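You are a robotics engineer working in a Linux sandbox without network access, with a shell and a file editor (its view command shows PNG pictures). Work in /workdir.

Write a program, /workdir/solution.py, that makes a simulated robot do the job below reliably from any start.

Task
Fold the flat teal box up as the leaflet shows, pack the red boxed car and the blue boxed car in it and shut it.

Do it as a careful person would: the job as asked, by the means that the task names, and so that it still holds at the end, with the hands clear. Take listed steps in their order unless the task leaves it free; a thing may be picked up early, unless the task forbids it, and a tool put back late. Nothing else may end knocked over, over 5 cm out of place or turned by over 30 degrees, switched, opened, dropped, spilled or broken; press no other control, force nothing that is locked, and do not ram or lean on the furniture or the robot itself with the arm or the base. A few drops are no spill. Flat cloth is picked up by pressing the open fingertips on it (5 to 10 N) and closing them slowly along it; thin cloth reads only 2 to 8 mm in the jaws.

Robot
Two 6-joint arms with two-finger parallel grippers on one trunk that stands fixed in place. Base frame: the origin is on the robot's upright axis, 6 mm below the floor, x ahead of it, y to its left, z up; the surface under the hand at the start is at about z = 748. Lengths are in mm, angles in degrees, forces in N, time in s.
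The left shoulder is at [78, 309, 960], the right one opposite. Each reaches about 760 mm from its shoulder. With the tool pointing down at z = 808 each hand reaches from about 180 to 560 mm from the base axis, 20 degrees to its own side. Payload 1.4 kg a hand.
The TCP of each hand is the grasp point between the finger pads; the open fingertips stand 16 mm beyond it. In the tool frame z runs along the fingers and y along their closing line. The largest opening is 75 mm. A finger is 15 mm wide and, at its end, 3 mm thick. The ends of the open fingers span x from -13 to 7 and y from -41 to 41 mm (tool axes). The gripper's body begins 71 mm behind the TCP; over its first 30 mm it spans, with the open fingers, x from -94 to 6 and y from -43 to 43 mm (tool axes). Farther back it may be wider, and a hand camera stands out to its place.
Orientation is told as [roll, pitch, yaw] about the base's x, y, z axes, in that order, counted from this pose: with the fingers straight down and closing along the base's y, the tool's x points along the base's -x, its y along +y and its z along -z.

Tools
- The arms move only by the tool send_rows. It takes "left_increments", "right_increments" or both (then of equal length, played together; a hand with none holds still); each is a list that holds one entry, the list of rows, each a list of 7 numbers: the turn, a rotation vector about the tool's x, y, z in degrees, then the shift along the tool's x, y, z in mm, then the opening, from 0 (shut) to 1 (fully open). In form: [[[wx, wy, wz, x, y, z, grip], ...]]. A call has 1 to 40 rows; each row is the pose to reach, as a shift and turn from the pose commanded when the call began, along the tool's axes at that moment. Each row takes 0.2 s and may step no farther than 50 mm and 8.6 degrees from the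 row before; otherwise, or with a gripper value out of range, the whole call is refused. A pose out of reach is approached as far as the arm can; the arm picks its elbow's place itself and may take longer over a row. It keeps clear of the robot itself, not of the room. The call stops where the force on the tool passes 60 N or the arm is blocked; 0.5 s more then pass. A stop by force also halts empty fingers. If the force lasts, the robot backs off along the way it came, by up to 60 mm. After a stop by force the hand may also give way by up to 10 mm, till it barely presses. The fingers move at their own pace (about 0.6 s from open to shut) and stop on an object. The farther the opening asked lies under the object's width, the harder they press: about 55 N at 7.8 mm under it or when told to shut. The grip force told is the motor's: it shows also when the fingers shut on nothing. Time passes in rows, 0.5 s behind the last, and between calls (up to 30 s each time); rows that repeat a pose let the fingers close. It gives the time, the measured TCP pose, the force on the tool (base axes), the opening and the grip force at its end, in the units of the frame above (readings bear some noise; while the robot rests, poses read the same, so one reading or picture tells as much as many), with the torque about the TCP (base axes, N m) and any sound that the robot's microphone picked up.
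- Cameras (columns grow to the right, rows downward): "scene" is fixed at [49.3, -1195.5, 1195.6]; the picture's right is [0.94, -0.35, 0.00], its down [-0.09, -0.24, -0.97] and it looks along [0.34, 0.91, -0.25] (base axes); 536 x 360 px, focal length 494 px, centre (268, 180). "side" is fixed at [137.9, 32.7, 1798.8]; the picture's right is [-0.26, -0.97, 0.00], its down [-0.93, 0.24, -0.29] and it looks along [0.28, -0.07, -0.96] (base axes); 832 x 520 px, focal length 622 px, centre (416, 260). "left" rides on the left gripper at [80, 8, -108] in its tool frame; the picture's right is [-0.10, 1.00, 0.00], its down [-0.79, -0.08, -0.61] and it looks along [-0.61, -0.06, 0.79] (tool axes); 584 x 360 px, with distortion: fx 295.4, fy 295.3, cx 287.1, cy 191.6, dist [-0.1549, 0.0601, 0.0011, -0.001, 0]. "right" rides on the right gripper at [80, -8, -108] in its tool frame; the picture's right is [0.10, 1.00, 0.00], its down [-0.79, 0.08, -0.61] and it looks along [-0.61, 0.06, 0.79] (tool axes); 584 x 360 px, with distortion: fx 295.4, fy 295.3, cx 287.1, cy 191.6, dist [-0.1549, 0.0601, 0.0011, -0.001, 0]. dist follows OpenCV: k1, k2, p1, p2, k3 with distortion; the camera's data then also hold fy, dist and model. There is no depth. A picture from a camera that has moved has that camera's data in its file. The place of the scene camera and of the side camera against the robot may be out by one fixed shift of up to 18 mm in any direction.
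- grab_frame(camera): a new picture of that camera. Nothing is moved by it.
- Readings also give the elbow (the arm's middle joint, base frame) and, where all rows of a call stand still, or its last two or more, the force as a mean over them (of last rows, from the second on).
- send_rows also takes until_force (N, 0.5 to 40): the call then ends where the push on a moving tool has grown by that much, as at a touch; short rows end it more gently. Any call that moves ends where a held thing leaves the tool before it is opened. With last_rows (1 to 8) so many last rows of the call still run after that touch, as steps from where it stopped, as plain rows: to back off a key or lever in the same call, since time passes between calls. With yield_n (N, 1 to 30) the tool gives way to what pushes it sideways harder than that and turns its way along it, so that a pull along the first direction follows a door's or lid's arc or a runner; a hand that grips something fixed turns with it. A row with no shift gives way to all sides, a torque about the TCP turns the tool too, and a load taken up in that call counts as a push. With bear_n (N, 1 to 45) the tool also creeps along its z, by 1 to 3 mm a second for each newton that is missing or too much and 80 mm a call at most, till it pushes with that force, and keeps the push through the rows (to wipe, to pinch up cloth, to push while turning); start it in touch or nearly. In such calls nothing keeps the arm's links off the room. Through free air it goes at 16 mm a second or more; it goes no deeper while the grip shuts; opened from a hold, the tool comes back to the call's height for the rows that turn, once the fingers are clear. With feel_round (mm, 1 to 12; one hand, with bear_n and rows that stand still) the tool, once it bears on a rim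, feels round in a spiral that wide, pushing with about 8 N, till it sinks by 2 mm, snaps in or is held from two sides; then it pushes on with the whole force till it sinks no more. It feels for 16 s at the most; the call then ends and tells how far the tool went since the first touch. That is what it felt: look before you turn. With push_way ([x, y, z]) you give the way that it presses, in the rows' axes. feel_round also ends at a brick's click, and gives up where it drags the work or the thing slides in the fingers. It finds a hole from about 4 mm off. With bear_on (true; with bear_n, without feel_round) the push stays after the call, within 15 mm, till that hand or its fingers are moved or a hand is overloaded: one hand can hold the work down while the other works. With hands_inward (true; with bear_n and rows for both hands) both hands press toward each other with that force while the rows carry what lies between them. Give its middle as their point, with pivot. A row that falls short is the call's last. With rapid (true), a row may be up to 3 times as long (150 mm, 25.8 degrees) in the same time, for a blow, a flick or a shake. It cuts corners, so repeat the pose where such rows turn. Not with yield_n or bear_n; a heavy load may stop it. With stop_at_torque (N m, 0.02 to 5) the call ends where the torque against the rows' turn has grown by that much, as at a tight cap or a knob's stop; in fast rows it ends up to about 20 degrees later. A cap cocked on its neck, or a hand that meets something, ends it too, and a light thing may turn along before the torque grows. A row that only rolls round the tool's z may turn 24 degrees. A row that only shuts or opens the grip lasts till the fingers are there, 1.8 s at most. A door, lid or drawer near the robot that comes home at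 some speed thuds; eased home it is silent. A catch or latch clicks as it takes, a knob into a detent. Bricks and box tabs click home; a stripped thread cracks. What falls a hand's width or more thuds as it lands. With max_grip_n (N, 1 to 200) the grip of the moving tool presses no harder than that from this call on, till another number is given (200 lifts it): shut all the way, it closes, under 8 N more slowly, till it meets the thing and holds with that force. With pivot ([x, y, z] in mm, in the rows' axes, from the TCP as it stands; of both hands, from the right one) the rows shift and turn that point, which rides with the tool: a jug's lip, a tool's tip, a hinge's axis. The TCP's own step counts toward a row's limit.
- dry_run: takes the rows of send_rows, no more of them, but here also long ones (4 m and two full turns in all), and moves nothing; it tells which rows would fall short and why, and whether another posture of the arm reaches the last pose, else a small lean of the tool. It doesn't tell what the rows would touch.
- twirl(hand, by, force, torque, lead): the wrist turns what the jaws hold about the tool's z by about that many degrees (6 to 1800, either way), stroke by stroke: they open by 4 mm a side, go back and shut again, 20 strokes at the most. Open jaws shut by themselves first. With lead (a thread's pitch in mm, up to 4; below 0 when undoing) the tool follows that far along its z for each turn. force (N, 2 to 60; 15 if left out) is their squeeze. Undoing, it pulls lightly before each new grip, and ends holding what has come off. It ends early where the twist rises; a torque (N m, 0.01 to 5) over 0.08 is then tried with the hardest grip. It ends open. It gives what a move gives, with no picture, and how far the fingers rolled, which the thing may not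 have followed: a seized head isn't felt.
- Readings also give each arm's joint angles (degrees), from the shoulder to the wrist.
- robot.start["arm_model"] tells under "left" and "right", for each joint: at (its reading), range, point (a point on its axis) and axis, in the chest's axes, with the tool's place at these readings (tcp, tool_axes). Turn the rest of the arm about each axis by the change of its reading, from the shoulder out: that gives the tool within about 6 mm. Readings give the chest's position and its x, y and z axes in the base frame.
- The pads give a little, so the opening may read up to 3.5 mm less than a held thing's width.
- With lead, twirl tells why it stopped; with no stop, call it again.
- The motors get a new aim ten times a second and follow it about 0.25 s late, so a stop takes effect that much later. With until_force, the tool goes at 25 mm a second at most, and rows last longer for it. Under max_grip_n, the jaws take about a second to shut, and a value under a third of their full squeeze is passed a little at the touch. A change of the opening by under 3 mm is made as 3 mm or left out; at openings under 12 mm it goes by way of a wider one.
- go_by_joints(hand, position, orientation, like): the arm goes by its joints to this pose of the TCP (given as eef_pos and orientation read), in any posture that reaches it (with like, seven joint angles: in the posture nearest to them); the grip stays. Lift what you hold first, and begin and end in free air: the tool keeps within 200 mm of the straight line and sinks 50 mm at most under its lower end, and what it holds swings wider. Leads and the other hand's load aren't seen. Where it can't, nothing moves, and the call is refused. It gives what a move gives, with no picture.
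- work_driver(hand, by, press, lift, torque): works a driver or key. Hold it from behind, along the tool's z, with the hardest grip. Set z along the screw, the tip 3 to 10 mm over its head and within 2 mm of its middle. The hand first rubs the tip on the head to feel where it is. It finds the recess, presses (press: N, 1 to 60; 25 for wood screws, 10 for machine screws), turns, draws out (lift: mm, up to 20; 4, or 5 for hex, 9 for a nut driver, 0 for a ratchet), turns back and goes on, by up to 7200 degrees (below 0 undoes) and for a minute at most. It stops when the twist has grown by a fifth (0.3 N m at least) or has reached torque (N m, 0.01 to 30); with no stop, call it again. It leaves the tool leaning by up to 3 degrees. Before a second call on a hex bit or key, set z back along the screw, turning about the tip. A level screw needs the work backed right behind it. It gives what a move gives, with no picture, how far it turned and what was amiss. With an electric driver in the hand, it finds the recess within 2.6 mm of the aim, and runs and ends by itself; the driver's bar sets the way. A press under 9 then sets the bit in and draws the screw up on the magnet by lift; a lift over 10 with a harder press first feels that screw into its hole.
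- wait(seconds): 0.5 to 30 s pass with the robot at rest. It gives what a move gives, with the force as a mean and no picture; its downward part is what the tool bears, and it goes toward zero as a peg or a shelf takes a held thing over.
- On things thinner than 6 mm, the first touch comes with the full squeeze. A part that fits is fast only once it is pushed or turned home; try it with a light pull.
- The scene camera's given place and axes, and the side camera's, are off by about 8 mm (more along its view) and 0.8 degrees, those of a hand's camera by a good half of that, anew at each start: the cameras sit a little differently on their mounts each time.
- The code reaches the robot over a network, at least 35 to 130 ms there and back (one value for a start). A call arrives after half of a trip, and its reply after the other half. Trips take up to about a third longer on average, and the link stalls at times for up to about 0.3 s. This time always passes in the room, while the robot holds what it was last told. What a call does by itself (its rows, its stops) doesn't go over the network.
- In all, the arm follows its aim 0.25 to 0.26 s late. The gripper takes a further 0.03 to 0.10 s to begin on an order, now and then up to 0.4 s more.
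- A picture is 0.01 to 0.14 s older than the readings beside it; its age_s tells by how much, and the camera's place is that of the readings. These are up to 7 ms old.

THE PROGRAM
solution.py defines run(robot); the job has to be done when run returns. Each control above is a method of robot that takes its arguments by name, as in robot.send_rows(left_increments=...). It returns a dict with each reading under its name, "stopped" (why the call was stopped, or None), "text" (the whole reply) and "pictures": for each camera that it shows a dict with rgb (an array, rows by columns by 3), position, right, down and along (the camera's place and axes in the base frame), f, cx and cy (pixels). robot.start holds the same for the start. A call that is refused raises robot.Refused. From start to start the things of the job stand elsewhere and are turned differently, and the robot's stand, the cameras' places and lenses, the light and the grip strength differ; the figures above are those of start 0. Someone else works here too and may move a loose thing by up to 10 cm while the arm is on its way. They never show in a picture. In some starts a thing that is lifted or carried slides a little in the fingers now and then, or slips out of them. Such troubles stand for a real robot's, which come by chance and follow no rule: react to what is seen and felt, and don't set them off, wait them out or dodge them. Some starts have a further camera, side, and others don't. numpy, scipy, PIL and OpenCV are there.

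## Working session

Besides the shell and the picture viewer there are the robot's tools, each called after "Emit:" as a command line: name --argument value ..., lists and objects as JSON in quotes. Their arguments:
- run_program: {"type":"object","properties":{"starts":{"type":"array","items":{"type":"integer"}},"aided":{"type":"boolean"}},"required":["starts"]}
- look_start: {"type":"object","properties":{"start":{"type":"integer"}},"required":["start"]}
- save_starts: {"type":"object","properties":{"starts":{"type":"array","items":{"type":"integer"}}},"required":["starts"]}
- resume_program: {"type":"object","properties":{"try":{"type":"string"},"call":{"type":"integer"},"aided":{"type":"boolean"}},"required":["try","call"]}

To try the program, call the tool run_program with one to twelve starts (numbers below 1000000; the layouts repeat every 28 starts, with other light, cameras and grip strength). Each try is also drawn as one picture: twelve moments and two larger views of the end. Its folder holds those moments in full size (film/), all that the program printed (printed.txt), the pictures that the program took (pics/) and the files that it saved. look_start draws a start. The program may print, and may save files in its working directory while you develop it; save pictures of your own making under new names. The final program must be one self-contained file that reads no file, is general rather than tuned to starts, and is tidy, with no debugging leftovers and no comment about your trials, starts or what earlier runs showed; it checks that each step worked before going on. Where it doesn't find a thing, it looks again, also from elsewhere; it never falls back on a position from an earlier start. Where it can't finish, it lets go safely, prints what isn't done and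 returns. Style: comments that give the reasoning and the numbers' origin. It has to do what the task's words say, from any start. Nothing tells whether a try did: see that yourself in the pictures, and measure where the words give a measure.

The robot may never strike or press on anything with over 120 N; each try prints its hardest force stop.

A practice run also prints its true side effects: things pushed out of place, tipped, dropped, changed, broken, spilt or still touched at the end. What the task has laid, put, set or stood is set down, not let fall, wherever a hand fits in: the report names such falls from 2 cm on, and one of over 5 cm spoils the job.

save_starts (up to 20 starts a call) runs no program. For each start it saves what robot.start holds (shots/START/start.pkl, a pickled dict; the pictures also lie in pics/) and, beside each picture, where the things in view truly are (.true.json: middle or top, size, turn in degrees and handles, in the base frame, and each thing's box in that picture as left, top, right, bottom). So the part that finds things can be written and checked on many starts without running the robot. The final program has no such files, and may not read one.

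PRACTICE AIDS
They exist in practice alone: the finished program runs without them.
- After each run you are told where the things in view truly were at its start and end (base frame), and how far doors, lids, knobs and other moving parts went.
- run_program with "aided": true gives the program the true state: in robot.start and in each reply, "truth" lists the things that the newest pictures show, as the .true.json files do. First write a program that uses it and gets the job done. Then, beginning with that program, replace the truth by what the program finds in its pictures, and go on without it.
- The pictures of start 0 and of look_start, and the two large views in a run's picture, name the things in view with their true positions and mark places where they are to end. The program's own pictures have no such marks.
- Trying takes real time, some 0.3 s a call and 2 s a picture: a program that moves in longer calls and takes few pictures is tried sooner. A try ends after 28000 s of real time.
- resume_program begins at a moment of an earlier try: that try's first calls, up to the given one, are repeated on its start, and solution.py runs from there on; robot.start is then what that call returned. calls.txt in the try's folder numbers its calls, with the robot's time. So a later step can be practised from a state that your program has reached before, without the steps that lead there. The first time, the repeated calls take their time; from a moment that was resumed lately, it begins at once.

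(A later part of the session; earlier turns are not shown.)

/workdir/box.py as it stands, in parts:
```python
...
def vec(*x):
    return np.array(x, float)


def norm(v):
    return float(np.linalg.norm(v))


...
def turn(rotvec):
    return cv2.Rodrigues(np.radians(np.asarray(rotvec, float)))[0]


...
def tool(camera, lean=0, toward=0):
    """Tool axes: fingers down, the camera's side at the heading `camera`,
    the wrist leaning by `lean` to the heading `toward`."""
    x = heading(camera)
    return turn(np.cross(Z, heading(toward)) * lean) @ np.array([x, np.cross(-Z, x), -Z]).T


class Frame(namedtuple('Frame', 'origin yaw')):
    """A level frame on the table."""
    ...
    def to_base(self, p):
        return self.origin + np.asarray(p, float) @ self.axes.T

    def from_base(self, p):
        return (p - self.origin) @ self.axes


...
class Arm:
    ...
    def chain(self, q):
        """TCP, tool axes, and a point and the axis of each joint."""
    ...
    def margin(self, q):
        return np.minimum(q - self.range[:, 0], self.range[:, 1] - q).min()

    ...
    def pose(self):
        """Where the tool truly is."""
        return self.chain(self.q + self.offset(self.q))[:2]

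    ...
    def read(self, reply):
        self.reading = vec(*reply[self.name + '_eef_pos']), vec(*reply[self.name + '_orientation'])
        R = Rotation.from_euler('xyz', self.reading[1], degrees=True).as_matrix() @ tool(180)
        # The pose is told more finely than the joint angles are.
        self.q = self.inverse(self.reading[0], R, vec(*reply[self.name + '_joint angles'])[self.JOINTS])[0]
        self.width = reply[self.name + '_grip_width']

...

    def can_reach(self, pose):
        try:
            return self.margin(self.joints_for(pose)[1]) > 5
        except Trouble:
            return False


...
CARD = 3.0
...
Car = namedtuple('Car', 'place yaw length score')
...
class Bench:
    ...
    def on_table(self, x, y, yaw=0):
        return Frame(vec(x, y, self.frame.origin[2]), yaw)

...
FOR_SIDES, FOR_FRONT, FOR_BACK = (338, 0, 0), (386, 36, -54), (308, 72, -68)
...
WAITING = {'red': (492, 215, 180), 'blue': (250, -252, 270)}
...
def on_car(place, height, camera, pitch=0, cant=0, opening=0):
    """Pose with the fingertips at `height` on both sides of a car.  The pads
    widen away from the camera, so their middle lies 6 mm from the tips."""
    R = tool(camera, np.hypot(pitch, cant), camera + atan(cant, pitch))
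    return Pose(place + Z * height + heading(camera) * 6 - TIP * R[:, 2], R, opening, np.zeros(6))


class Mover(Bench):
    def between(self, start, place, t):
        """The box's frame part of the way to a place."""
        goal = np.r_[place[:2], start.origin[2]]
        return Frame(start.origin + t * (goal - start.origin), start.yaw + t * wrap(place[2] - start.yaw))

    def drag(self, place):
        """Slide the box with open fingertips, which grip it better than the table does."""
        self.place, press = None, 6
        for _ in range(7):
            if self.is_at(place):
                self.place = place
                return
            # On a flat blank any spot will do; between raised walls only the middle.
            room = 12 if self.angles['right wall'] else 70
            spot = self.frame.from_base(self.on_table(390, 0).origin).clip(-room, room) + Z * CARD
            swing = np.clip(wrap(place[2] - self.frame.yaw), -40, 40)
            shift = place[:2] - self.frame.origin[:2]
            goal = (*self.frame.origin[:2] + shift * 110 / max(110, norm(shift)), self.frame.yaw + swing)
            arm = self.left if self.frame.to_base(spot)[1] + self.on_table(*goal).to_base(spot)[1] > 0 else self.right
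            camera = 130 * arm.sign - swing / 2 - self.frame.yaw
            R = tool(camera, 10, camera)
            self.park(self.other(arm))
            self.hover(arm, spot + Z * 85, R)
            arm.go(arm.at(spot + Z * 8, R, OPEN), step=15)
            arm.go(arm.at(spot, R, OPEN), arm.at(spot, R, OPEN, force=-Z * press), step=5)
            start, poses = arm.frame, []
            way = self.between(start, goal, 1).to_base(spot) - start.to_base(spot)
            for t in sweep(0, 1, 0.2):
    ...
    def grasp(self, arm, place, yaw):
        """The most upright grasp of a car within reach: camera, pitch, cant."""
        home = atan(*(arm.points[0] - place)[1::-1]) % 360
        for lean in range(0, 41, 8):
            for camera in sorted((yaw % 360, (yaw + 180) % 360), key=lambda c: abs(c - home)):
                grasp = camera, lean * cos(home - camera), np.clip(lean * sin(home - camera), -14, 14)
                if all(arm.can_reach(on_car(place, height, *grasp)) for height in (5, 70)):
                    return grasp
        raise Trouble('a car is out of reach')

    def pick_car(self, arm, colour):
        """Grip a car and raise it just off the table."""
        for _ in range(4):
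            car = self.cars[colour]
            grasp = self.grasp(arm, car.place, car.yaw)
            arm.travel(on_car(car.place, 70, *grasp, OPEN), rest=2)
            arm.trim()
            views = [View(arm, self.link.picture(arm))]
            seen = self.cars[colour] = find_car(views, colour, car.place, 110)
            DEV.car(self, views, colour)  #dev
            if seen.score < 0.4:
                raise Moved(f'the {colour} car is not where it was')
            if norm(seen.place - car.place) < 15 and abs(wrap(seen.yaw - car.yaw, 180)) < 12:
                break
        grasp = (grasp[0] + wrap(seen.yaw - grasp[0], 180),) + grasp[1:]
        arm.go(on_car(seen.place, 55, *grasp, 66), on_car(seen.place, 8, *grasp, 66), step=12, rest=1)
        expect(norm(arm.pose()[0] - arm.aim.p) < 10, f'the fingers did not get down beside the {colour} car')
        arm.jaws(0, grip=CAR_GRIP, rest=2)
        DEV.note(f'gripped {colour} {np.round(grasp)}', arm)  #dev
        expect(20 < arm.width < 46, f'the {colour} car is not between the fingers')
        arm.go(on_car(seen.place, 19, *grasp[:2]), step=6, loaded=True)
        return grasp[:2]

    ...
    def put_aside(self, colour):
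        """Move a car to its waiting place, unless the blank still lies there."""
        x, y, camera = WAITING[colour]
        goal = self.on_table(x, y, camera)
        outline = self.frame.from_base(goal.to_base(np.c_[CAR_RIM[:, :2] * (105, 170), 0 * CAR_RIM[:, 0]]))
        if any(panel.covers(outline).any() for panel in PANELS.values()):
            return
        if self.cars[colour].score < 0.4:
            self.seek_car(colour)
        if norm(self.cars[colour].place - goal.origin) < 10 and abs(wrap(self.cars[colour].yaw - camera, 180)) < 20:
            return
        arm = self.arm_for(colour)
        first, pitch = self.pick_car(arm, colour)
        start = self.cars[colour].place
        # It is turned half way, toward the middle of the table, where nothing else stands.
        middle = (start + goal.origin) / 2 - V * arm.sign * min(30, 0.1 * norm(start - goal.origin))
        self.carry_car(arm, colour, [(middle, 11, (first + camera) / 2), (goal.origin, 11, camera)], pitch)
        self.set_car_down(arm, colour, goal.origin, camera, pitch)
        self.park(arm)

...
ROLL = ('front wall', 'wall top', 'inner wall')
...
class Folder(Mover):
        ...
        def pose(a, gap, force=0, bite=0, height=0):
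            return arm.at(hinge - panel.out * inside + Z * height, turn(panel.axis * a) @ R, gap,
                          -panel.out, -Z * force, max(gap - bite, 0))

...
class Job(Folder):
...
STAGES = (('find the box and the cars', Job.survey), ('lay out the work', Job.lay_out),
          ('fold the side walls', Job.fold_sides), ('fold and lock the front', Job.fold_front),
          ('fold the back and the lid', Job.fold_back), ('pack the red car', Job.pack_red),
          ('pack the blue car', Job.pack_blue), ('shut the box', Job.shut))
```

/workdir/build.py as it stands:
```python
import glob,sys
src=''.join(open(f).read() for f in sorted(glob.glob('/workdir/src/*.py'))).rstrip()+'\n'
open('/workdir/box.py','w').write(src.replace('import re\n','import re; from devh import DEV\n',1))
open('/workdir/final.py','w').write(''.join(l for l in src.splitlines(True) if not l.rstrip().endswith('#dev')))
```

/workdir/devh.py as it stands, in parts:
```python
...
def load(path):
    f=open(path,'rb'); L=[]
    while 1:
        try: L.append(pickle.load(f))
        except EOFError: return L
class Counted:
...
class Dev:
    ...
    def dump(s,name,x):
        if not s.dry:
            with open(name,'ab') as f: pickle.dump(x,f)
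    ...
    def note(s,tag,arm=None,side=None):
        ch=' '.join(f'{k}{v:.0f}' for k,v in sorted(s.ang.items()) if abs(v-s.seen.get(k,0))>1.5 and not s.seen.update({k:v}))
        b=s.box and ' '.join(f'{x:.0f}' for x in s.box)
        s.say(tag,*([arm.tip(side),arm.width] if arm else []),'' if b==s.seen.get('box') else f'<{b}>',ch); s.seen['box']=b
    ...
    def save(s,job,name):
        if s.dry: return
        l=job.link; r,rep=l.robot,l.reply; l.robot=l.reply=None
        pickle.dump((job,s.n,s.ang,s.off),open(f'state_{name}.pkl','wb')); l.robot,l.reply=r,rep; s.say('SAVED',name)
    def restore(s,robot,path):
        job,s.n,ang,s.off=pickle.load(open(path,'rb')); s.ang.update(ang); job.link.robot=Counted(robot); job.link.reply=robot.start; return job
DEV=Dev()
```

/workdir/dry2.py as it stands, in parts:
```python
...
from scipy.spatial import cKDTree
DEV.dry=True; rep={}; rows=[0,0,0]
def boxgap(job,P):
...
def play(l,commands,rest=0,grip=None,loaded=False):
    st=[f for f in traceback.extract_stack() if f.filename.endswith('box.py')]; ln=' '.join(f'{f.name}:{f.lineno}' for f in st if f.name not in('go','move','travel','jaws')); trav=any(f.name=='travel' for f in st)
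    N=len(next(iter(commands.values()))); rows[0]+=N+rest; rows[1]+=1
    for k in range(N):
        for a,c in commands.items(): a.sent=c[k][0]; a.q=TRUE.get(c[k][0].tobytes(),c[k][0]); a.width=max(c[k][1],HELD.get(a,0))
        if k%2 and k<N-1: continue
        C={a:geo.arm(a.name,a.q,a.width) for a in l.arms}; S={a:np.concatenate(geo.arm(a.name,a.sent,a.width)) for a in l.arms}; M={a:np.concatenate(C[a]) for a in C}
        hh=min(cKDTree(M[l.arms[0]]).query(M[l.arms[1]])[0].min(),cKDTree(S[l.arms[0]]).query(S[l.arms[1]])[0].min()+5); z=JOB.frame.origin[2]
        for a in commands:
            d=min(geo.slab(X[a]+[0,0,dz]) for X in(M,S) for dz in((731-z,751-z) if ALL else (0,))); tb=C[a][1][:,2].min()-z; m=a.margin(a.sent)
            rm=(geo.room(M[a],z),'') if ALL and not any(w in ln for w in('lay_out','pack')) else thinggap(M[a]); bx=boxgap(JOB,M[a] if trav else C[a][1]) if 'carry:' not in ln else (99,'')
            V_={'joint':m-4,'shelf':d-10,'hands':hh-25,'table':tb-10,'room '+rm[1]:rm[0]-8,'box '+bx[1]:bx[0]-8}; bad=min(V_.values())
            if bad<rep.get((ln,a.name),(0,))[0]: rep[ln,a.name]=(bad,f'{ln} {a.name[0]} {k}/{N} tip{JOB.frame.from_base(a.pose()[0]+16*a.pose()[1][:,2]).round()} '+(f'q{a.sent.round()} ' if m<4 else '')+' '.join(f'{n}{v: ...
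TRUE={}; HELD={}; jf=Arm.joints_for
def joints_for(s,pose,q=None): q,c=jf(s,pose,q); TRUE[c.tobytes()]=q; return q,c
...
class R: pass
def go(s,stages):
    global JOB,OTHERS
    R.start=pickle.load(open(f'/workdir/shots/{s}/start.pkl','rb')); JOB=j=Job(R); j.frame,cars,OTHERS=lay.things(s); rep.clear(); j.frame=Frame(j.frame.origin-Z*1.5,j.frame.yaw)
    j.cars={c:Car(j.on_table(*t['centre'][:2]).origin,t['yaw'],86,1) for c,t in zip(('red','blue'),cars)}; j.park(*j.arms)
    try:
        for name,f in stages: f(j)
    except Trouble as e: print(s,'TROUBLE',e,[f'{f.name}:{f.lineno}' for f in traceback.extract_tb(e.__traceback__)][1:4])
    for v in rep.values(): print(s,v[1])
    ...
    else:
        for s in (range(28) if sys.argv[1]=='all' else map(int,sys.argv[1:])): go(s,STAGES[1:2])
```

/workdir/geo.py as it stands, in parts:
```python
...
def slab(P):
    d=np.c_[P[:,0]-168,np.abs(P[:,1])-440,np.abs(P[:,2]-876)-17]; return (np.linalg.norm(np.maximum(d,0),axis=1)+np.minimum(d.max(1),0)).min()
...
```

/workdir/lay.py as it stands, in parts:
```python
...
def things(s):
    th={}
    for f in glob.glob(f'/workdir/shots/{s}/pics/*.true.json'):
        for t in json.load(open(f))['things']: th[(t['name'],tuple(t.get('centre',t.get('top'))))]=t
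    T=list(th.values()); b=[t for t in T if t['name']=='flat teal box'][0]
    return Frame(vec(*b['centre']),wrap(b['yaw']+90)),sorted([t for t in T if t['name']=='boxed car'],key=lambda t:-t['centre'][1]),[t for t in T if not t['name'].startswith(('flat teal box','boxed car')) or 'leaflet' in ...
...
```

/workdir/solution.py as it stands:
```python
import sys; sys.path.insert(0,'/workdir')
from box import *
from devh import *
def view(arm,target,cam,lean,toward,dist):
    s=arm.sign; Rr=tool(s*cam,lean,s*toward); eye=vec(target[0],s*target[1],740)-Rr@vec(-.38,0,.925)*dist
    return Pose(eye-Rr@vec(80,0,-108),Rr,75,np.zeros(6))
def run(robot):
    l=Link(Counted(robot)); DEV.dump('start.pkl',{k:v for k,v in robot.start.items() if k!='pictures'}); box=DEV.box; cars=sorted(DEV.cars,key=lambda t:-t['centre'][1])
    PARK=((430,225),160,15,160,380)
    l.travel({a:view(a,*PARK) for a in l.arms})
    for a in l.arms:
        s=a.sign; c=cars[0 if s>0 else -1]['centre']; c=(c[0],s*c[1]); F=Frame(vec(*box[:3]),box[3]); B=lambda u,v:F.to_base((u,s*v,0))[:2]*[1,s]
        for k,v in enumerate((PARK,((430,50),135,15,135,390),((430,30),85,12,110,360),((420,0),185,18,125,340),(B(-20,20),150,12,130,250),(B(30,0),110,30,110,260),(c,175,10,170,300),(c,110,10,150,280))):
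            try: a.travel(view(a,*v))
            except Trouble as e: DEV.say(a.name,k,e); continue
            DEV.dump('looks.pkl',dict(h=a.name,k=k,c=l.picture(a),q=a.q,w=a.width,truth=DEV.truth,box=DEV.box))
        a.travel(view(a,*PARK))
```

```bash
cd /workdir && sed -i 's/^DEV.dry=True;/DEV.dry=True; DEV.car=lambda *a:0;/' dry2.py && time python dry2.py; time python dry2.py all
```

```text
6 lay_out:1499 put_aside:1156 carry_car:1122 r 14/28 tip[-197. -218.   19.] shelf-9
6 fold_front:1523 fold_ear:1320 l 4/5 tip[-92. 119.  13.] room -1
6 fold_front:1524 raise_front_wall:1338 hover:964 l 3/4 tip[-178.   25.   65.] room -1
6 fold_front:1524 raise_front_wall:1338 hover:969 l 0/2 tip[-178.   25.   65.] room -1
6 fold_front:1524 raise_front_wall:1341 l 6/9 tip[-154.   25.   17.] room -12
6 fold_front:1524 raise_front_wall:1351 l 0/14 tip[-138.   25.   22.] room -6
6 fold_front:1525 roll_inner_wall:1363 l 15/16 tip[-30.  25.  49.] hands-5
6 fold_front:1525 roll_inner_wall:1366 l 4/8 tip[-47.  25.  50.] hands-4
6 fold_front:1525 roll_inner_wall:1372 l 0/1 tip[-63.  25.  15.] hands-1
6 fold_front:1525 roll_inner_wall:1376 l 0/1 tip[-63.  25.  20.] hands-1
6 fold_front:1526 lock_tabs:1385 r 3/4 tip[-61. -58.  76.] hands-3
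6 fold_front:1526 lock_tabs:1386 r 0/9 tip[-61. -58.  70.] hands-2
6 fold_front:1526 lock_tabs:1395 r 17/18 tip[-61. -58.  86.] hands-6
6 pack_blue:1551 pack:1172 carry_car:1122 r 6/33 tip[ 201. -153.   19.] box right wing-4
6 shut:1473 lower_lid:1452 r 4/7 tip[93. -0. 94.] box flap-9
6 shut:1473 lower_lid:1457 r 3/4 tip[72. -0. 70.] box lid-9
6 shut:1473 lower_lid:1460 r 5/6 tip[51. -0. 47.] box lid-9
6 shut:1473 lower_lid:1466 r 0/1 tip[47. -0. 51.] box flap-9
6 shut:1478 r 2/3 tip[45. -0. 47.] box lid-9
6 shut:1484 r 1/2 tip[43. -0. 40.] box lid-9
6 shut:1488 r 2/3 tip[49. -0. 32.] box lid-9
6 shut:1490 r 8/21 tip[70. -0. 72.] box lid-9
rows,calls,pictures [2098, 249, 42] time 569.0
2 lay_out:1499 put_aside:1152 pick_car:1111 r 4/6 tip[ -61. -199.   20.] shelf-4
2 lay_out:1499 put_aside:1152 pick_car:1113 r 0/1 tip[ -61. -199.    8.] shelf-4
2 lay_out:1499 put_aside:1152 pick_car:1116 r 1/2 tip[ -61. -199.   19.] shelf-4
2 lay_out:1499 put_aside:1156 carry_car:1122 r 0/14 tip[ -65. -206.   19.] shelf-4
4 lay_out:1503 put_aside:1152 pick_car:1111 l 4/6 tip[-57. 290.  20.] shelf-2
4 lay_out:1503 put_aside:1152 pick_car:1113 l 0/1 tip[-57. 290.   8.] shelf-2
4 lay_out:1503 put_aside:1152 pick_car:1116 l 1/2 tip[-57. 290.  19.] shelf-2
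6 lay_out:1499 put_aside:1156 carry_car:1122 r 14/28 tip[-197. -218.   19.] shelf-9
8 lay_out:1500 drag:1053 r 17/18 tip[-177.  -44.    3.] shelf-8
8 lay_out:1500 drag:1055 r 0/7 tip[-61. -39.   3.] shelf-4
10 lay_out:1500 drag:1053 r 17/18 tip[-178.  -18.    3.] shelf-15
10 lay_out:1500 drag:1055 r 0/7 tip[-62. -31.   3.] shelf-10
21 TROUBLE the right hand cannot reach [ 574. -134.  773.] ['lay_out:1499', 'put_aside:1152', 'pick_car:1116']
22 lay_out:1503 put_aside:1152 pick_car:1111 r 5/6 tip[ -86. -303.    8.] shelf-24
22 lay_out:1503 put_aside:1152 pick_car:1113 r 0/1 tip[ -86. -303.    8.] shelf-24
22 lay_out:1503 put_aside:1152 pick_car:1116 r 0/2 tip[ -86. -303.   14.] shelf-19
22 lay_out:1503 put_aside:1156 carry_car:1122 r 0/18 tip[ -86. -300.   19.] shelf-13
25 park:895 l 0/10 tip[-19. 217. 271.] q[ 0.  7. 87. 84. 89. -2.] joint-0
real	0m13.809s
user	0m13.923s
sys	0m0.068s

real	0m32.753s
user	0m32.765s
sys	0m0.131s
```

```bash
cd /workdir && python - <<'E'
def sub(p,*pairs):
    s=open(p).read()
    for a,b in zip(pairs[::2],pairs[1::2]):
        assert s.count(a)==1,(a,s.count(a)); s=s.replace(a,b)
    open(p,'w').write(s)
import inspect
open('/workdir/ed.py','w').write('''import glob
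def sub(p,*pairs):
    p=(glob.glob(f'/workdir/src/{p}_*.py') or ['/workdir/'+p])[0]; s=open(p).read()
    for a,b in zip(pairs[::2],pairs[1::2]):
        assert s.count(a)==1,(a,s.count(a)); s=s.replace(a,b)
    open(p,'w').write(s)
''')
from ed import sub
sub('b','''    def can_reach(self, pose):
        try:
            return self.margin(self.joints_for(pose)[1]) > 5
''','''    def can_reach(self, pose):
        """With room to spare in the joints, and the camera clear of the robot's
        own shelf, which ends at x = 168."""
        try:
            return self.margin(self.joints_for(pose)[1]) > 5 and (pose.p + pose.R @ vec(103, 0, -108))[0] > 188
''')
sub('h','for lean in range(0, 41, 8):','for lean in sorted(range(-32, 41, 8), key=abs):',
'on_car(seen.place, 19, *grasp[:2])','on_car(seen.place, 19, *grasp)',
'''            spot = self.frame.from_base(self.on_table(390, 0).origin).clip(-room, room) + Z * CARD
''','',
'''            arm = self.left if self.frame.to_base(spot)[1] + self.on_table(*goal).to_base(spot)[1] > 0 else self.right
''','''            middle = self.between(self.frame, goal, 0.5)
            spot = middle.from_base(self.on_table(385, 0).origin).clip(-room, room) + Z * CARD
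            arm = self.left if middle.to_base(spot)[1] > 0 else self.right
''',
'(middle, 11, (first + camera) / 2), (goal.origin','(middle, 11, camera), (goal.origin',
'''        # It is turned half way, toward the middle of the table, where nothing else stands.
        middle = (start + goal.origin) / 2 - V * arm.sign * min(30, 0.1 * norm(start - goal.origin))
''','''        # The way bends toward the middle of the table, where nothing else stands.
        middle = (start + 2 * goal.origin) / 3 - V * arm.sign * min(30, 0.1 * norm(start - goal.origin))
''')
sub('dry2.py','''    else:
        for s in''','''    elif sys.argv[1]=='full':
        for s in map(int,sys.argv[2:]): go(s,STAGES[1:])
    else:
        for s in''')
E
python build.py; python dry2.py all & python dry2.py full 0 16 22 15 | grep -v 'box \|hands'; wait
```

```text
25 park:897 l 0/10 tip[-19. 217. 271.] q[ 0.  7. 87. 84. 89. -2.] joint-0
0 fold_front:1526 fold_ear:1323 l 4/5 tip[-92. 119.  13.] room start tree leaflet-0
0 fold_front:1526 fold_ear:1325 l 0/22 tip[-102.  106.   14.] room start tree leaflet-2
0 fold_front:1527 raise_front_wall:1341 hover:966 l 2/4 tip[-158.   34.   68.] room start tree leaflet-4
0 fold_front:1527 raise_front_wall:1344 l 4/9 tip[-166.   25.   26.] room square mast-8
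```

```bash
cd /workdir && cat > t12.py <<'E'
import dry2,geo,lay,pickle
from box import *
dry2.R.start=pickle.load(open(f'/workdir/shots/0/start.pkl','rb')); j=Job(dry2.R); f,c,dry2.OTHERS=lay.things(0); L=j.left
print([ (t['name'],t['centre'],t['size'],t['yaw']) for t in dry2.OTHERS if 'mast' in t['name'] or 'leaflet' in t['name']])
for P in((386,36,-54),(386,22,-54),(380,25,-50),(380,20,-48)):
  for tw,lv in((90,8),(90,0)):
    L.frame=Frame(vec(*P[:2],747),P[2]); q=L.joints_for(L.at((-162,25,17),turn(V*-36)@tool(270,lv,90)))[0]; X=np.concatenate(geo.arm('left',q,0))
    d=np.linalg.norm(X[:,:2]-(350,336),axis=1)+np.maximum(X[:,2]-915,0); k=d.argmin(); p,R,J,A=L.chain(q)
    print(P,lv,q.round(),d.min().round(),X[k].round(),((X[k]-p)@R).round(),'shelf',geo.slab(X).round(),J[4].round())
E
python t12.py
```

```text
[('square mast', [350.0, 336.0, 830.0], [12.0, 12.0, 156.0], -86.0), ('start tree leaflet', [531.0, 519.0, 879.0], [420.0, 193.0, 265.0], -86.0)]
(386, 36, -54) 8 [ -1.  22. 146.  -4.  56.  37.] 7.0 [345. 332. 890.] [ -92.    8. -160.] shelf 11.0 [345. 306. 915.]
(386, 36, -54) 0 [  1.  17. 154. -15.  62.  43.] 22.0 [349. 316. 917.] [-110.  -20. -159.] shelf -2.0 [320. 293. 927.]
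(386, 22, -54) 8 [  2.  22. 147.  -6.  57.  41.] 13.0 [344. 326. 917.] [ -93.   -2. -186.] shelf 11.0 [344. 290. 917.]
(386, 22, -54) 0 [  5.  17. 155. -17.  64.  47.] 39.0 [340. 298. 908.] [-100.  -13. -152.] shelf -2.0 [319. 277. 928.]
(380, 25, -50) 8 [  3.  19. 154. -13.  59.  46.] 28.0 [349. 308. 907.] [-110.  -23. -160.] shelf -7.0 [319. 286. 919.]
(380, 25, -50) 0 [  7.  14. 161. -23.  66.  53.] 56.0 [315. 292. 909.] [ -97.  -17. -151.] shelf -15.0 [294. 271. 930.]
(380, 20, -48) 8 [  6.  18. 156. -17.  60.  51.] 41.0 [338. 297. 909.] [-106.  -28. -160.] shelf -10.0 [309. 276. 920.]
(380, 20, -48) 0 [ 10.  14. 163. -26.  69.  58.] 70.0 [296. 291. 819.] [-94.  45. -85.] shelf -15.0 [285. 260. 931.]
```

```bash
cd /workdir && python - <<'E'
from ed import sub
sub('dry2.py',"            if bad<rep.get(","""            for n,v in V_.items():
                if v<MIN.get(n,(99,))[0] and 'park' not in ln: MIN[n]=(round(v),ln.split()[-1]+a.name[0])
            if bad<rep.get(""","rep={};","rep={}; MIN={};")
E
cat > t12.py <<'E'
import dry2,box,sys,io,contextlib
from box import *
def prep(j):
    j.frame=j.on_table(*FOR_SIDES); j.angles.update({'left wall':87,'right wall':70,'left front ear':-35,'left back ear':-35,'right front ear':78}); dry2.MIN.clear()
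def prep2(j):
    j.frame=j.on_table(*FOR_FRONT); j.angles.update({**dict.fromkeys(ROLL + ('left wall', 'right wall', 'left front ear', 'right front ear'), 90),'left back ear':-35}); dry2.MIN.clear()
    for c,(x,y,a) in WAITING.items(): j.cars[c]=Car(j.on_table(x,y).origin,a,86,1)
for P in eval(sys.argv[2]):
    o=io.StringIO()
    with contextlib.redirect_stdout(o):
        if sys.argv[1]=='f': box.FOR_FRONT=P; dry2.ALL=False; dry2.go(0,[(0,prep),STAGES[3]])
        else: box.FOR_BACK=P; dry2.ALL=False; dry2.go(0,[(0,prep2),*STAGES[4:]])
    print(P,[l for l in o.getvalue().split('\n') if 'TROUBLE' in l],' '.join(f'{k} {v[0]} {v[1]}' for k,v in dry2.MIN.items() if k in('joint','shelf','hands','room square mast','box right wing')))
E
python t12.py f "[(386,36,-54),(395,22,-50),(400,25,-48),(405,30,-46),(410,20,-46),(400,10,-50),(400,30,-50),(415,35,-42)]" > /tmp/a & python t12.py b "[(308,72,-68),(320,72,-68),(325,60,-66),(320,65,-62),(335,60,-68)]"; wait; cat /tmp/a
```

```text
(308, 72, -68) [] joint 7 fold_ear:1323r shelf 10 carry_car:1125r hands 6 carry_car:1125r box right wing -4 carry_car:1125r room square mast 39 hover:966l
(320, 72, -68) [] joint 8 hover:966r shelf 22 carry_car:1125r hands 3 set_car_down:1140r box right wing -2 carry_car:1125r room square mast 39 hover:966l
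(325, 60, -66) [] joint 7 hover:971r shelf 27 pick_car:1104r hands 14 set_car_down:1140r box right wing 1 carry_car:1125r room square mast 40 hover:966l
(320, 65, -62) [] joint 3 hover:971r shelf 26 lower_lid:1448l hands 14 set_car_down:1140r box right wing 1 carry_car:1125r room square mast 40 hover:966l
(335, 60, -68) [] joint 7 hover:966r shelf 27 pick_car:1104r hands 10 set_car_down:1140r box right wing 2 carry_car:1125r room square mast 40 hover:966l
(386, 36, -54) [] joint 16 lock_tabs:1388r shelf 6 raise_front_wall:1344l hands -6 lock_tabs:1398r room square mast -8 raise_front_wall:1344l
(395, 22, -50) [] joint 17 fold_front:1530r shelf 3 raise_front_wall:1344l hands -6 lock_tabs:1398r room square mast 13 raise_front_wall:1344l
(400, 25, -48) [] joint 15 fold_front:1530r shelf 2 raise_front_wall:1344l hands -6 lock_tabs:1398r room square mast 15 raise_front_wall:1344l
(405, 30, -46) [] joint 13 fold_front:1530r shelf 1 raise_front_wall:1344l hands -6 lock_tabs:1398r room square mast 16 raise_front_wall:1344l
(410, 20, -46) [] joint 12 fold_front:1530r shelf 6 raise_front_wall:1344l hands -6 lock_tabs:1398r room square mast 24 raise_front_wall:1344l
(400, 10, -50) [] joint 17 fold_front:1530r shelf 8 raise_front_wall:1344l hands -6 lock_tabs:1398r room square mast 25 raise_front_wall:1344l
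(400, 30, -50) [] joint 16 fold_front:1530r shelf 8 raise_front_wall:1344l hands -6 lock_tabs:1398r room square mast 4 raise_front_wall:1344l
(415, 35, -42) [] joint 7 fold_front:1530r shelf 1 raise_front_wall:1344l hands -6 lock_tabs:1398r room square mast 22 raise_front_wall:1344l
```

```bash
cd /workdir && python - <<'E'
from ed import sub
sub('h','(338, 0, 0), (386, 36, -54), (308, 72, -68)','(334, 0, 0), (398, 22, -49), (325, 60, -66)',
'''        """The box's frame part of the way to a place."""
        goal = np.r_[place[:2], start.origin[2]]
        return Frame(start.origin + t * (goal - start.origin), start.yaw''','''        """The box's frame part of the way to a place.  It stays near the robot
        for as long as it can, since the leaflet stands close behind the lid."""
        x, y = place[:2] - start.origin[:2]
        return Frame(start.origin + vec(t * x - t * (1 - t) * abs(x), t * y, 0),
                     start.yaw''',
'self.frame.to_base((112, -125, 0))','self.frame.to_base((100, -130, 0))')
E
cat > w_all.py <<'E'
import sys; sys.path.insert(0,'/workdir')
import box,traceback
from box import *
from devh import *
FROM=None
def run(robot):
    if FROM: job=DEV.restore(robot,f'/workdir/runs/{FROM[0]}/state_{FROM[1]}.pkl'); k0=FROM[1]
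    else: job=Job(Counted(robot)); k0=0
    DEV.dump('start.pkl',{k:v for k,v in robot.start.items() if k!='pictures'})
    try:
        for k in range(k0,len(STAGES)):
            if k>k0: DEV.save(job,k)
            STAGES[k][1](job)
    except Trouble as e:
        DEV.note('TROUBLE '+str(e)); print(k,e,[f'{f.name}:{f.lineno}' for f in traceback.extract_tb(e.__traceback__)][1:4])
E
cp w_all.py solution.py; python build.py; python dry2.py | grep -v 'shut:'
```

```text
6 fold_front:1530 roll_inner_wall:1368 l 15/16 tip[-30.  25.  49.] hands-5
6 fold_front:1530 roll_inner_wall:1371 l 4/8 tip[-47.  25.  50.] hands-4
6 fold_front:1530 roll_inner_wall:1377 l 0/1 tip[-63.  25.  15.] hands-1
6 fold_front:1530 roll_inner_wall:1381 l 0/1 tip[-63.  25.  20.] hands-1
6 fold_front:1531 lock_tabs:1390 r 3/4 tip[-61. -58.  76.] hands-3
6 fold_front:1531 lock_tabs:1391 r 0/9 tip[-61. -58.  70.] hands-2
6 fold_front:1531 lock_tabs:1400 r 17/18 tip[-61. -58.  86.] hands-6
rows,calls,pictures [2104, 249, 42] time 570.2
```

Emit:
run_program --starts '[6,0,15,14]' --aided true

```text
start 6: the program ran to its end; ended at 395 s after 191 calls; force stops 0; side effects: car box front is still touched; car box inner is still touched; car box right side is still touched; picture: runs/054_start6/film.png
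truly, at the start (base frame, mm): flat teal box middle [438.0, -33.0, 737.0], turned -83.0 degrees; boxed car middle [379.0, 178.0, 750.0], turned -63.0 degrees; flat teal box inside top [440.0, -33.0, 738.0], turned -83.0 degrees; boxed car middle [303.0, -311.0, 751.0], turned -69.0 degrees; carburetor middle [279.0, -494.0, 747.0], turned -96.0 degrees; block battery middle [338.0, 425.0, 745.0], turned -96.0 degrees; knurled top nut middle [337.0, 501.0, 746.0], turned 174.0 degrees; battery cover middle [329.0, 346.0, 747.0], turned -96.0 degrees; crank pulley middle [293.0, -415.0, 744.0], turned -96.0 degrees; square mast middle [473.0, 370.0, 815.0], turned -96.0 degrees; white lamp pod middle [344.0, 591.0, 747.0], turned -96.0 degrees; finned valve cover middle [388.0, -506.0, 745.0], turned -96.0 degrees; intake manifold middle [402.0, -427.0, 746.0], turned -96.0 degrees; start tree base middle [487.0, 539.0, 754.0], turned -96.0 degrees; model engine leaflet middle [551.0, -656.0, 868.0], turned -96.0 degrees
truly, at the end (base frame, mm): flat teal box middle [390.0, 30.0, 737.0], turned -139.0 degrees; boxed car middle [475.0, 215.0, 750.0], turned 1.0 degrees; flat teal box inside top [392.0, 29.0, 738.0], turned -139.0 degrees; boxed car middle [238.0, -251.0, 750.0], turned 90.0 degrees; flat teal box left front ear middle [385.0, 112.0, 758.0], turned to 89.5 degrees (shut 90.0, open 0.0); flat teal box wall top middle [347.0, 81.0, 780.0], turned to 91.1 degrees (shut 90.0, open 0.0); flat teal box inner wall middle [354.0, 73.0, 760.0], turned to 69.6 degrees (shut 90.0, open 0.0); flat teal box front wall middle [345.0, 83.0, 759.0], turned to 88.5 degrees (shut 90.0, open 0.0); flat teal box right side middle [333.0, -19.0, 759.0], turned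 to 91.3 degrees (shut 90.0, open 0.0); flat teal box right back ear middle [391.0, -88.0, 759.0], turned to -0.4 degrees (shut 90.0, open 0.0); flat teal box right front ear middle [310.0, 48.0, 758.0], turned to 89.5 degrees (shut 90.0, open 0.0); flat teal box left side middle [449.0, 80.0, 758.0], turned to 90.0 degrees (shut 90.0, open 0.0); flat teal box back wall middle [450.0, -39.0, 737.0], turned to -0.0 degrees (shut 90.0, open 0.0); flat teal box right lid wing middle [440.0, -163.0, 738.0], turned to 1.4 degrees (shut 90.0, open 0.0); flat teal box lid middle [505.0, -103.0, 737.0], turned to 0.1 degrees (shut 90.0, open 0.0); flat teal box left back ear middle [515.0, 24.0, 758.0], turned to -34.2 degrees (shut 90.0, open 0.0)
truly, parts that move: flat teal box right front ear turns from 90 (shut) to 0 (open) degrees: -0 at the start, -0 to 148.3 on the way, 89.5 at the end; flat teal box right side turns from 90 (shut) to 0 (open) degrees: 0 at the start, 0 to 123.8 on the way, 91.3 at the end; flat teal box left front ear turns from 90 (shut) to 0 (open) degrees: -0 at the start, -54.7 to 145 on the way, 89.5 at the end; flat teal box inner wall turns from 90 (shut) to 0 (open) degrees: 0 at the start, 0 to 69.6 on the way, 69.6 at the end; flat teal box wall top turns from 90 (shut) to 0 (open) degrees: -0 at the start, -0 to 98 on the way, 91.1 at the end; flat teal box front wall turns from 90 (shut) to 0 (open) degrees: -0 at the start, -0 to 90.5 on the way, 88.5 at the end; flat teal box left side turns from 90 (shut) to 0 (open) degrees: 0 at the start, 0 to 154.4 on the way, 90 at the end; flat teal box left back ear turns from 90 (shut) to 0 (open) degrees: 0 at the start, -54.7 to 0 on the way, -34.2 at the end
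3 the inner wall does not lie against the front wall ['fold_front:1530', 'roll_inner_wall:1383', 'expect:864']

start 0: the program ran to its end; ended at 152 s after 92 calls; force stops 0; side effects: none; picture: runs/054_start0/film.png
truly, at the start (base frame, mm): flat teal box middle [366.0, -64.0, 747.0], turned -62.0 degrees; boxed car middle [387.0, 179.0, 760.0], turned -87.0 degrees; flat teal box inside top [367.0, -63.0, 749.0], turned -62.0 degrees; boxed car middle [489.0, -230.0, 760.0], turned -131.0 degrees; square mast middle [350.0, 336.0, 830.0], turned -86.0 degrees; crank pulley middle [318.0, -469.0, 755.0], turned -86.0 degrees; carburetor middle [319.0, -549.0, 758.0], turned -86.0 degrees; start tree base middle [333.0, 505.0, 766.0], turned -86.0 degrees; knurled top nut middle [192.0, 440.0, 757.0], turned -176.0 degrees; block battery middle [207.0, 366.0, 756.0], turned -86.0 degrees; white lamp pod middle [182.0, 529.0, 758.0], turned -86.0 degrees; battery cover middle [213.0, 286.0, 759.0], turned -86.0 degrees; intake manifold middle [428.0, -461.0, 758.0], turned -86.0 degrees; finned valve cover middle [429.0, -541.0, 755.0], turned -86.0 degrees; start tree leaflet middle [531.0, 519.0, 879.0], turned -86.0 degrees; flat teal box right front ear middle [330.0, -194.0, 747.0], turned to -0.0 degrees (shut 90.0, open 0.0)
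truly, at the end (base frame, mm): flat teal box middle [349.0, -11.0, 747.0], turned -70.0 degrees; boxed car middle [499.0, 216.0, 760.0], turned 0.0 degrees; flat teal box inside top [350.0, -10.0, 749.0], turned -70.0 degrees; boxed car middle [489.0, -230.0, 760.0], turned -131.0 degrees; flat teal box back wall middle [434.0, 21.0, 747.0], turned to -0.0 degrees (shut 90.0, open 0.0); flat teal box right side middle [383.0, -103.0, 748.0], turned to 0.0 degrees (shut 90.0, open 0.0); flat teal box right back ear middle [467.0, -71.0, 748.0], turned to 0.0 degrees (shut 90.0, open 0.0); flat teal box left side middle [315.0, 81.0, 748.0], turned to 0.0 degrees (shut 90.0, open 0.0); flat teal box left back ear middle [399.0, 112.0, 748.0], turned to 0.0 degrees (shut 90.0, open 0.0); square mast middle [350.0, 336.0, 830.0], turned -86.0 degrees; flat teal box lid middle [514.0, 51.0, 748.0], turned to 0.0 degrees (shut 90.0, open 0.0); flat teal box front wall middle [264.0, -42.0, 748.0], turned to 0.0 degrees (shut 90.0, open 0.0); flat teal box right lid wing middle [547.0, -31.0, 748.0], turned to 0.0 degrees (shut 90.0, open 0.0); flat teal box wall top middle [240.0, -51.0, 748.0], turned to -0.0 degrees (shut 90.0, open 0.0); flat teal box left lid wing middle [486.0, 134.0, 748.0], turned to 0.0 degrees (shut 90.0, open 0.0); flat teal box right front ear middle [296.0, -135.0, 748.0], turned to 0.0 degrees (shut 90.0, open 0.0)
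truly, parts that move: flat teal box right front ear turns from 90 (shut) to 0 (open) degrees: -0 at the start, -0 to -0 on the way, 0 at the end; flat teal box inner wall turns from 90 (shut) to 0 (open) degrees: 0 at the start, 0 to 0 on the way, -0 at the end; flat teal box right side turns from 90 (shut) to 0 (open) degrees: 0 at the start, 0 to 0 on the way, 0 at the end; flat teal box wall top turns from 90 (shut) to 0 (open) degrees: -0 at the start, -0 to -0 on the way, -0 at the end; flat teal box front wall turns from 90 (shut) to 0 (open) degrees: -0 at the start, -0 to -0 on the way, 0 at the end; flat teal box left back ear turns from 90 (shut) to 0 (open) degrees: 0 at the start, 0 to 0 on the way, 0 at the end; flat teal box left side turns from 90 (shut) to 0 (open) degrees: 0 at the start, 0 to 0 on the way, 0 at the end; flat teal box left lid wing turns from 90 (shut) to 0 (open) degrees: 0 at the start, 0 to 0 on the way, 0 at the end
1 the box does not slide into place ['lay_out:1505', 'drag:1063']

start 15: the program ran to its end; ended at 218 s after 93 calls; force stops 0; side effects: none; picture: runs/054_start15/film.png
truly, at the start (base frame, mm): flat teal box middle [441.0, 126.0, 743.0], turned -82.0 degrees; boxed car middle [302.0, 301.0, 755.0], turned -27.0 degrees; flat teal box inside top [442.0, 126.0, 744.0], turned -82.0 degrees; boxed car middle [479.0, -92.0, 755.0], turned 3.0 degrees; carburetor middle [378.0, -335.0, 754.0], turned -85.0 degrees; flat teal box left front ear middle [335.0, 210.0, 743.0], turned to -0.0 degrees (shut 90.0, open 0.0); flat teal box left side middle [427.0, 223.0, 743.0], turned to 0.0 degrees (shut 90.0, open 0.0); crank pulley middle [377.0, -255.0, 750.0], turned -85.0 degrees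; flat teal box wall top middle [326.0, 110.0, 743.0], turned to -0.0 degrees (shut 90.0, open 0.0); flat teal box front wall middle [351.0, 114.0, 743.0], turned to -0.0 degrees (shut 90.0, open 0.0); flat teal box inner wall middle [302.0, 107.0, 743.0], turned to 0.0 degrees (shut 90.0, open 0.0); finned valve cover middle [488.0, -326.0, 751.0], turned -85.0 degrees; flat teal box left back ear middle [516.0, 235.0, 743.0], turned to 0.0 degrees (shut 90.0, open 0.0); intake manifold middle [486.0, -246.0, 753.0], turned -85.0 degrees; flat teal box right front ear middle [362.0, 16.0, 743.0], turned to -0.0 degrees (shut 90.0, open 0.0); flat teal box back wall middle [531.0, 138.0, 743.0], turned to -0.0 degrees (shut 90.0, open 0.0)
truly, at the end (base frame, mm): flat teal box middle [345.0, 9.0, 743.0], turned -89.0 degrees; boxed car middle [505.0, 205.0, 755.0], turned -1.0 degrees; flat teal box inside top [346.0, 9.0, 744.0], turned -89.0 degrees; boxed car middle [259.0, -255.0, 757.0], turned 90.0 degrees; flat teal box right side middle [346.0, -89.0, 743.0], turned to 0.1 degrees (shut 90.0, open 0.0); flat teal box right back ear middle [436.0, -87.0, 743.0], turned to 0.1 degrees (shut 90.0, open 0.0); flat teal box right front ear middle [254.0, -91.0, 743.0], turned to 0.0 degrees (shut 90.0, open 0.0); flat teal box front wall middle [254.0, 7.0, 743.0], turned to 0.0 degrees (shut 90.0, open 0.0); flat teal box back wall middle [435.0, 11.0, 743.0], turned to -0.0 degrees (shut 90.0, open 0.0); flat teal box wall top middle [229.0, 7.0, 743.0], turned to -0.0 degrees (shut 90.0, open 0.0); flat teal box inner wall middle [204.0, 6.0, 743.0], turned to -0.0 degrees (shut 90.0, open 0.0); flat teal box left side middle [343.0, 107.0, 743.0], turned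 to 0.1 degrees (shut 90.0, open 0.0); flat teal box right lid wing middle [525.0, -76.0, 743.0], turned to 0.0 degrees (shut 90.0, open 0.0); crank pulley middle [377.0, -255.0, 750.0], turned -85.0 degrees; flat teal box lid middle [521.0, 12.0, 743.0], turned to 0.0 degrees (shut 90.0, open 0.0); flat teal box left back ear middle [433.0, 109.0, 743.0], turned to 0.1 degrees (shut 90.0, open 0.0)
truly, parts that move: flat teal box left front ear turns from 90 (shut) to 0 (open) degrees: -0 at the start, -0 to -0 on the way, 0 at the end; flat teal box left side turns from 90 (shut) to 0 (open) degrees: 0 at the start, 0 to 0.1 on the way, 0.1 at the end; flat teal box wall top turns from 90 (shut) to 0 (open) degrees: -0 at the start, -0 to -0 on the way, -0 at the end; flat teal box front wall turns from 90 (shut) to 0 (open) degrees: -0 at the start, -0 to -0 on the way, 0 at the end; flat teal box inner wall turns from 90 (shut) to 0 (open) degrees: 0 at the start, 0 to 0 on the way, -0 at the end; flat teal box left back ear turns from 90 (shut) to 0 (open) degrees: 0 at the start, 0 to 0.1 on the way, 0.1 at the end; flat teal box right front ear turns from 90 (shut) to 0 (open) degrees: -0 at the start, -0 to -0 on the way, 0 at the end; flat teal box back wall turns from 90 (shut) to 0 (open) degrees: -0 at the start, -0 to -0 on the way, -0 at the end
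2 the right wall does not stay up ['fold_sides:1512', 'crease:1228']

start 14: the program ran to its end; ended at 189 s after 102 calls; force stops 0; side effects: none; picture: runs/054_start14/film.png
truly, at the start (base frame, mm): flat teal box middle [494.0, -13.0, 741.0], turned -166.0 degrees; boxed car middle [502.0, 323.0, 755.0], turned -118.0 degrees; flat teal box inside top [495.0, -14.0, 743.0], turned -166.0 degrees; boxed car middle [311.0, -27.0, 754.0], turned 141.0 degrees; finned valve cover middle [398.0, -411.0, 749.0], turned -96.0 degrees; carburetor middle [289.0, -399.0, 753.0], turned -96.0 degrees; model engine leaflet middle [563.0, -558.0, 872.0], turned -96.0 degrees; intake manifold middle [412.0, -332.0, 751.0], turned -96.0 degrees; crank pulley middle [302.0, -320.0, 749.0], turned -96.0 degrees; battery cover middle [330.0, 441.0, 752.0], turned -96.0 degrees; block battery middle [338.0, 520.0, 750.0], turned -96.0 degrees; knurled top nut middle [336.0, 596.0, 751.0], turned 174.0 degrees; square mast middle [473.0, 466.0, 824.0], turned -96.0 degrees; white lamp pod middle [342.0, 686.0, 752.0], turned -96.0 degrees; flat teal box right lid wing middle [453.0, -208.0, 741.0], turned to 0.0 degrees (shut 90.0, open 0.0); flat teal box lid flap middle [557.0, -262.0, 741.0], turned to 0.0 degrees (shut 90.0, open 0.0)
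truly, at the end (base frame, mm): flat teal box middle [357.0, 25.0, 741.0], turned -134.0 degrees; boxed car middle [503.0, 218.0, 754.0], turned -179.0 degrees; flat teal box inside top [358.0, 23.0, 743.0], turned -134.0 degrees; boxed car middle [264.0, -248.0, 755.0], turned -91.0 degrees; flat teal box back wall middle [422.0, -38.0, 741.0], turned to 0.0 degrees (shut 90.0, open 0.0); flat teal box left side middle [425.0, 95.0, 741.0], turned to 0.0 degrees (shut 90.0, open 0.0); flat teal box left back ear middle [489.0, 33.0, 741.0], turned to 0.0 degrees (shut 90.0, open 0.0); flat teal box right side middle [289.0, -46.0, 741.0], turned to 0.0 degrees (shut 90.0, open 0.0); flat teal box right back ear middle [354.0, -109.0, 741.0], turned to 0.0 degrees (shut 90.0, open 0.0); flat teal box lid middle [484.0, -97.0, 741.0], turned to -0.0 degrees (shut 90.0, open 0.0); flat teal box front wall middle [291.0, 87.0, 741.0], turned to 0.0 degrees (shut 90.0, open 0.0); flat teal box left lid wing middle [547.0, -36.0, 741.0], turned to 0.0 degrees (shut 90.0, open 0.0); flat teal box wall top middle [273.0, 105.0, 741.0], turned to -0.0 degrees (shut 90.0, open 0.0); flat teal box left front ear middle [357.0, 159.0, 741.0], turned to 0.0 degrees (shut 90.0, open 0.0); flat teal box right lid wing middle [425.0, -163.0, 741.0], turned to 0.0 degrees (shut 90.0, open 0.0); flat teal box right front ear middle [222.0, 18.0, 741.0], turned to 0.0 degrees (shut 90.0, open 0.0)
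truly, parts that move: flat teal box right lid wing turns from 90 (shut) to 0 (open) degrees: 0 at the start, 0 to 0 on the way, 0 at the end; flat teal box lid flap turns from 90 (shut) to 0 (open) degrees: 0 at the start, 0 to 0 on the way, 0 at the end; flat teal box right back ear turns from 90 (shut) to 0 (open) degrees: 0 at the start, 0 to 0 on the way, 0 at the end; flat teal box inner wall turns from 90 (shut) to 0 (open) degrees: 0 at the start, 0 to 0 on the way, -0 at the end; flat teal box right front ear turns from 90 (shut) to 0 (open) degrees: -0 at the start, -0 to -0 on the way, 0 at the end; flat teal box wall top turns from 90 (shut) to 0 (open) degrees: -0 at the start, -0 to -0 on the way, -0 at the end; flat teal box front wall turns from 90 (shut) to 0 (open) degrees: -0 at the start, -0 to -0 on the way, 0 at the end; flat teal box right side turns from 90 (shut) to 0 (open) degrees: 0 at the start, 0 to 0 on the way, 0 at the end
1 the box does not slide into place ['lay_out:1505', 'drag:1063']
```

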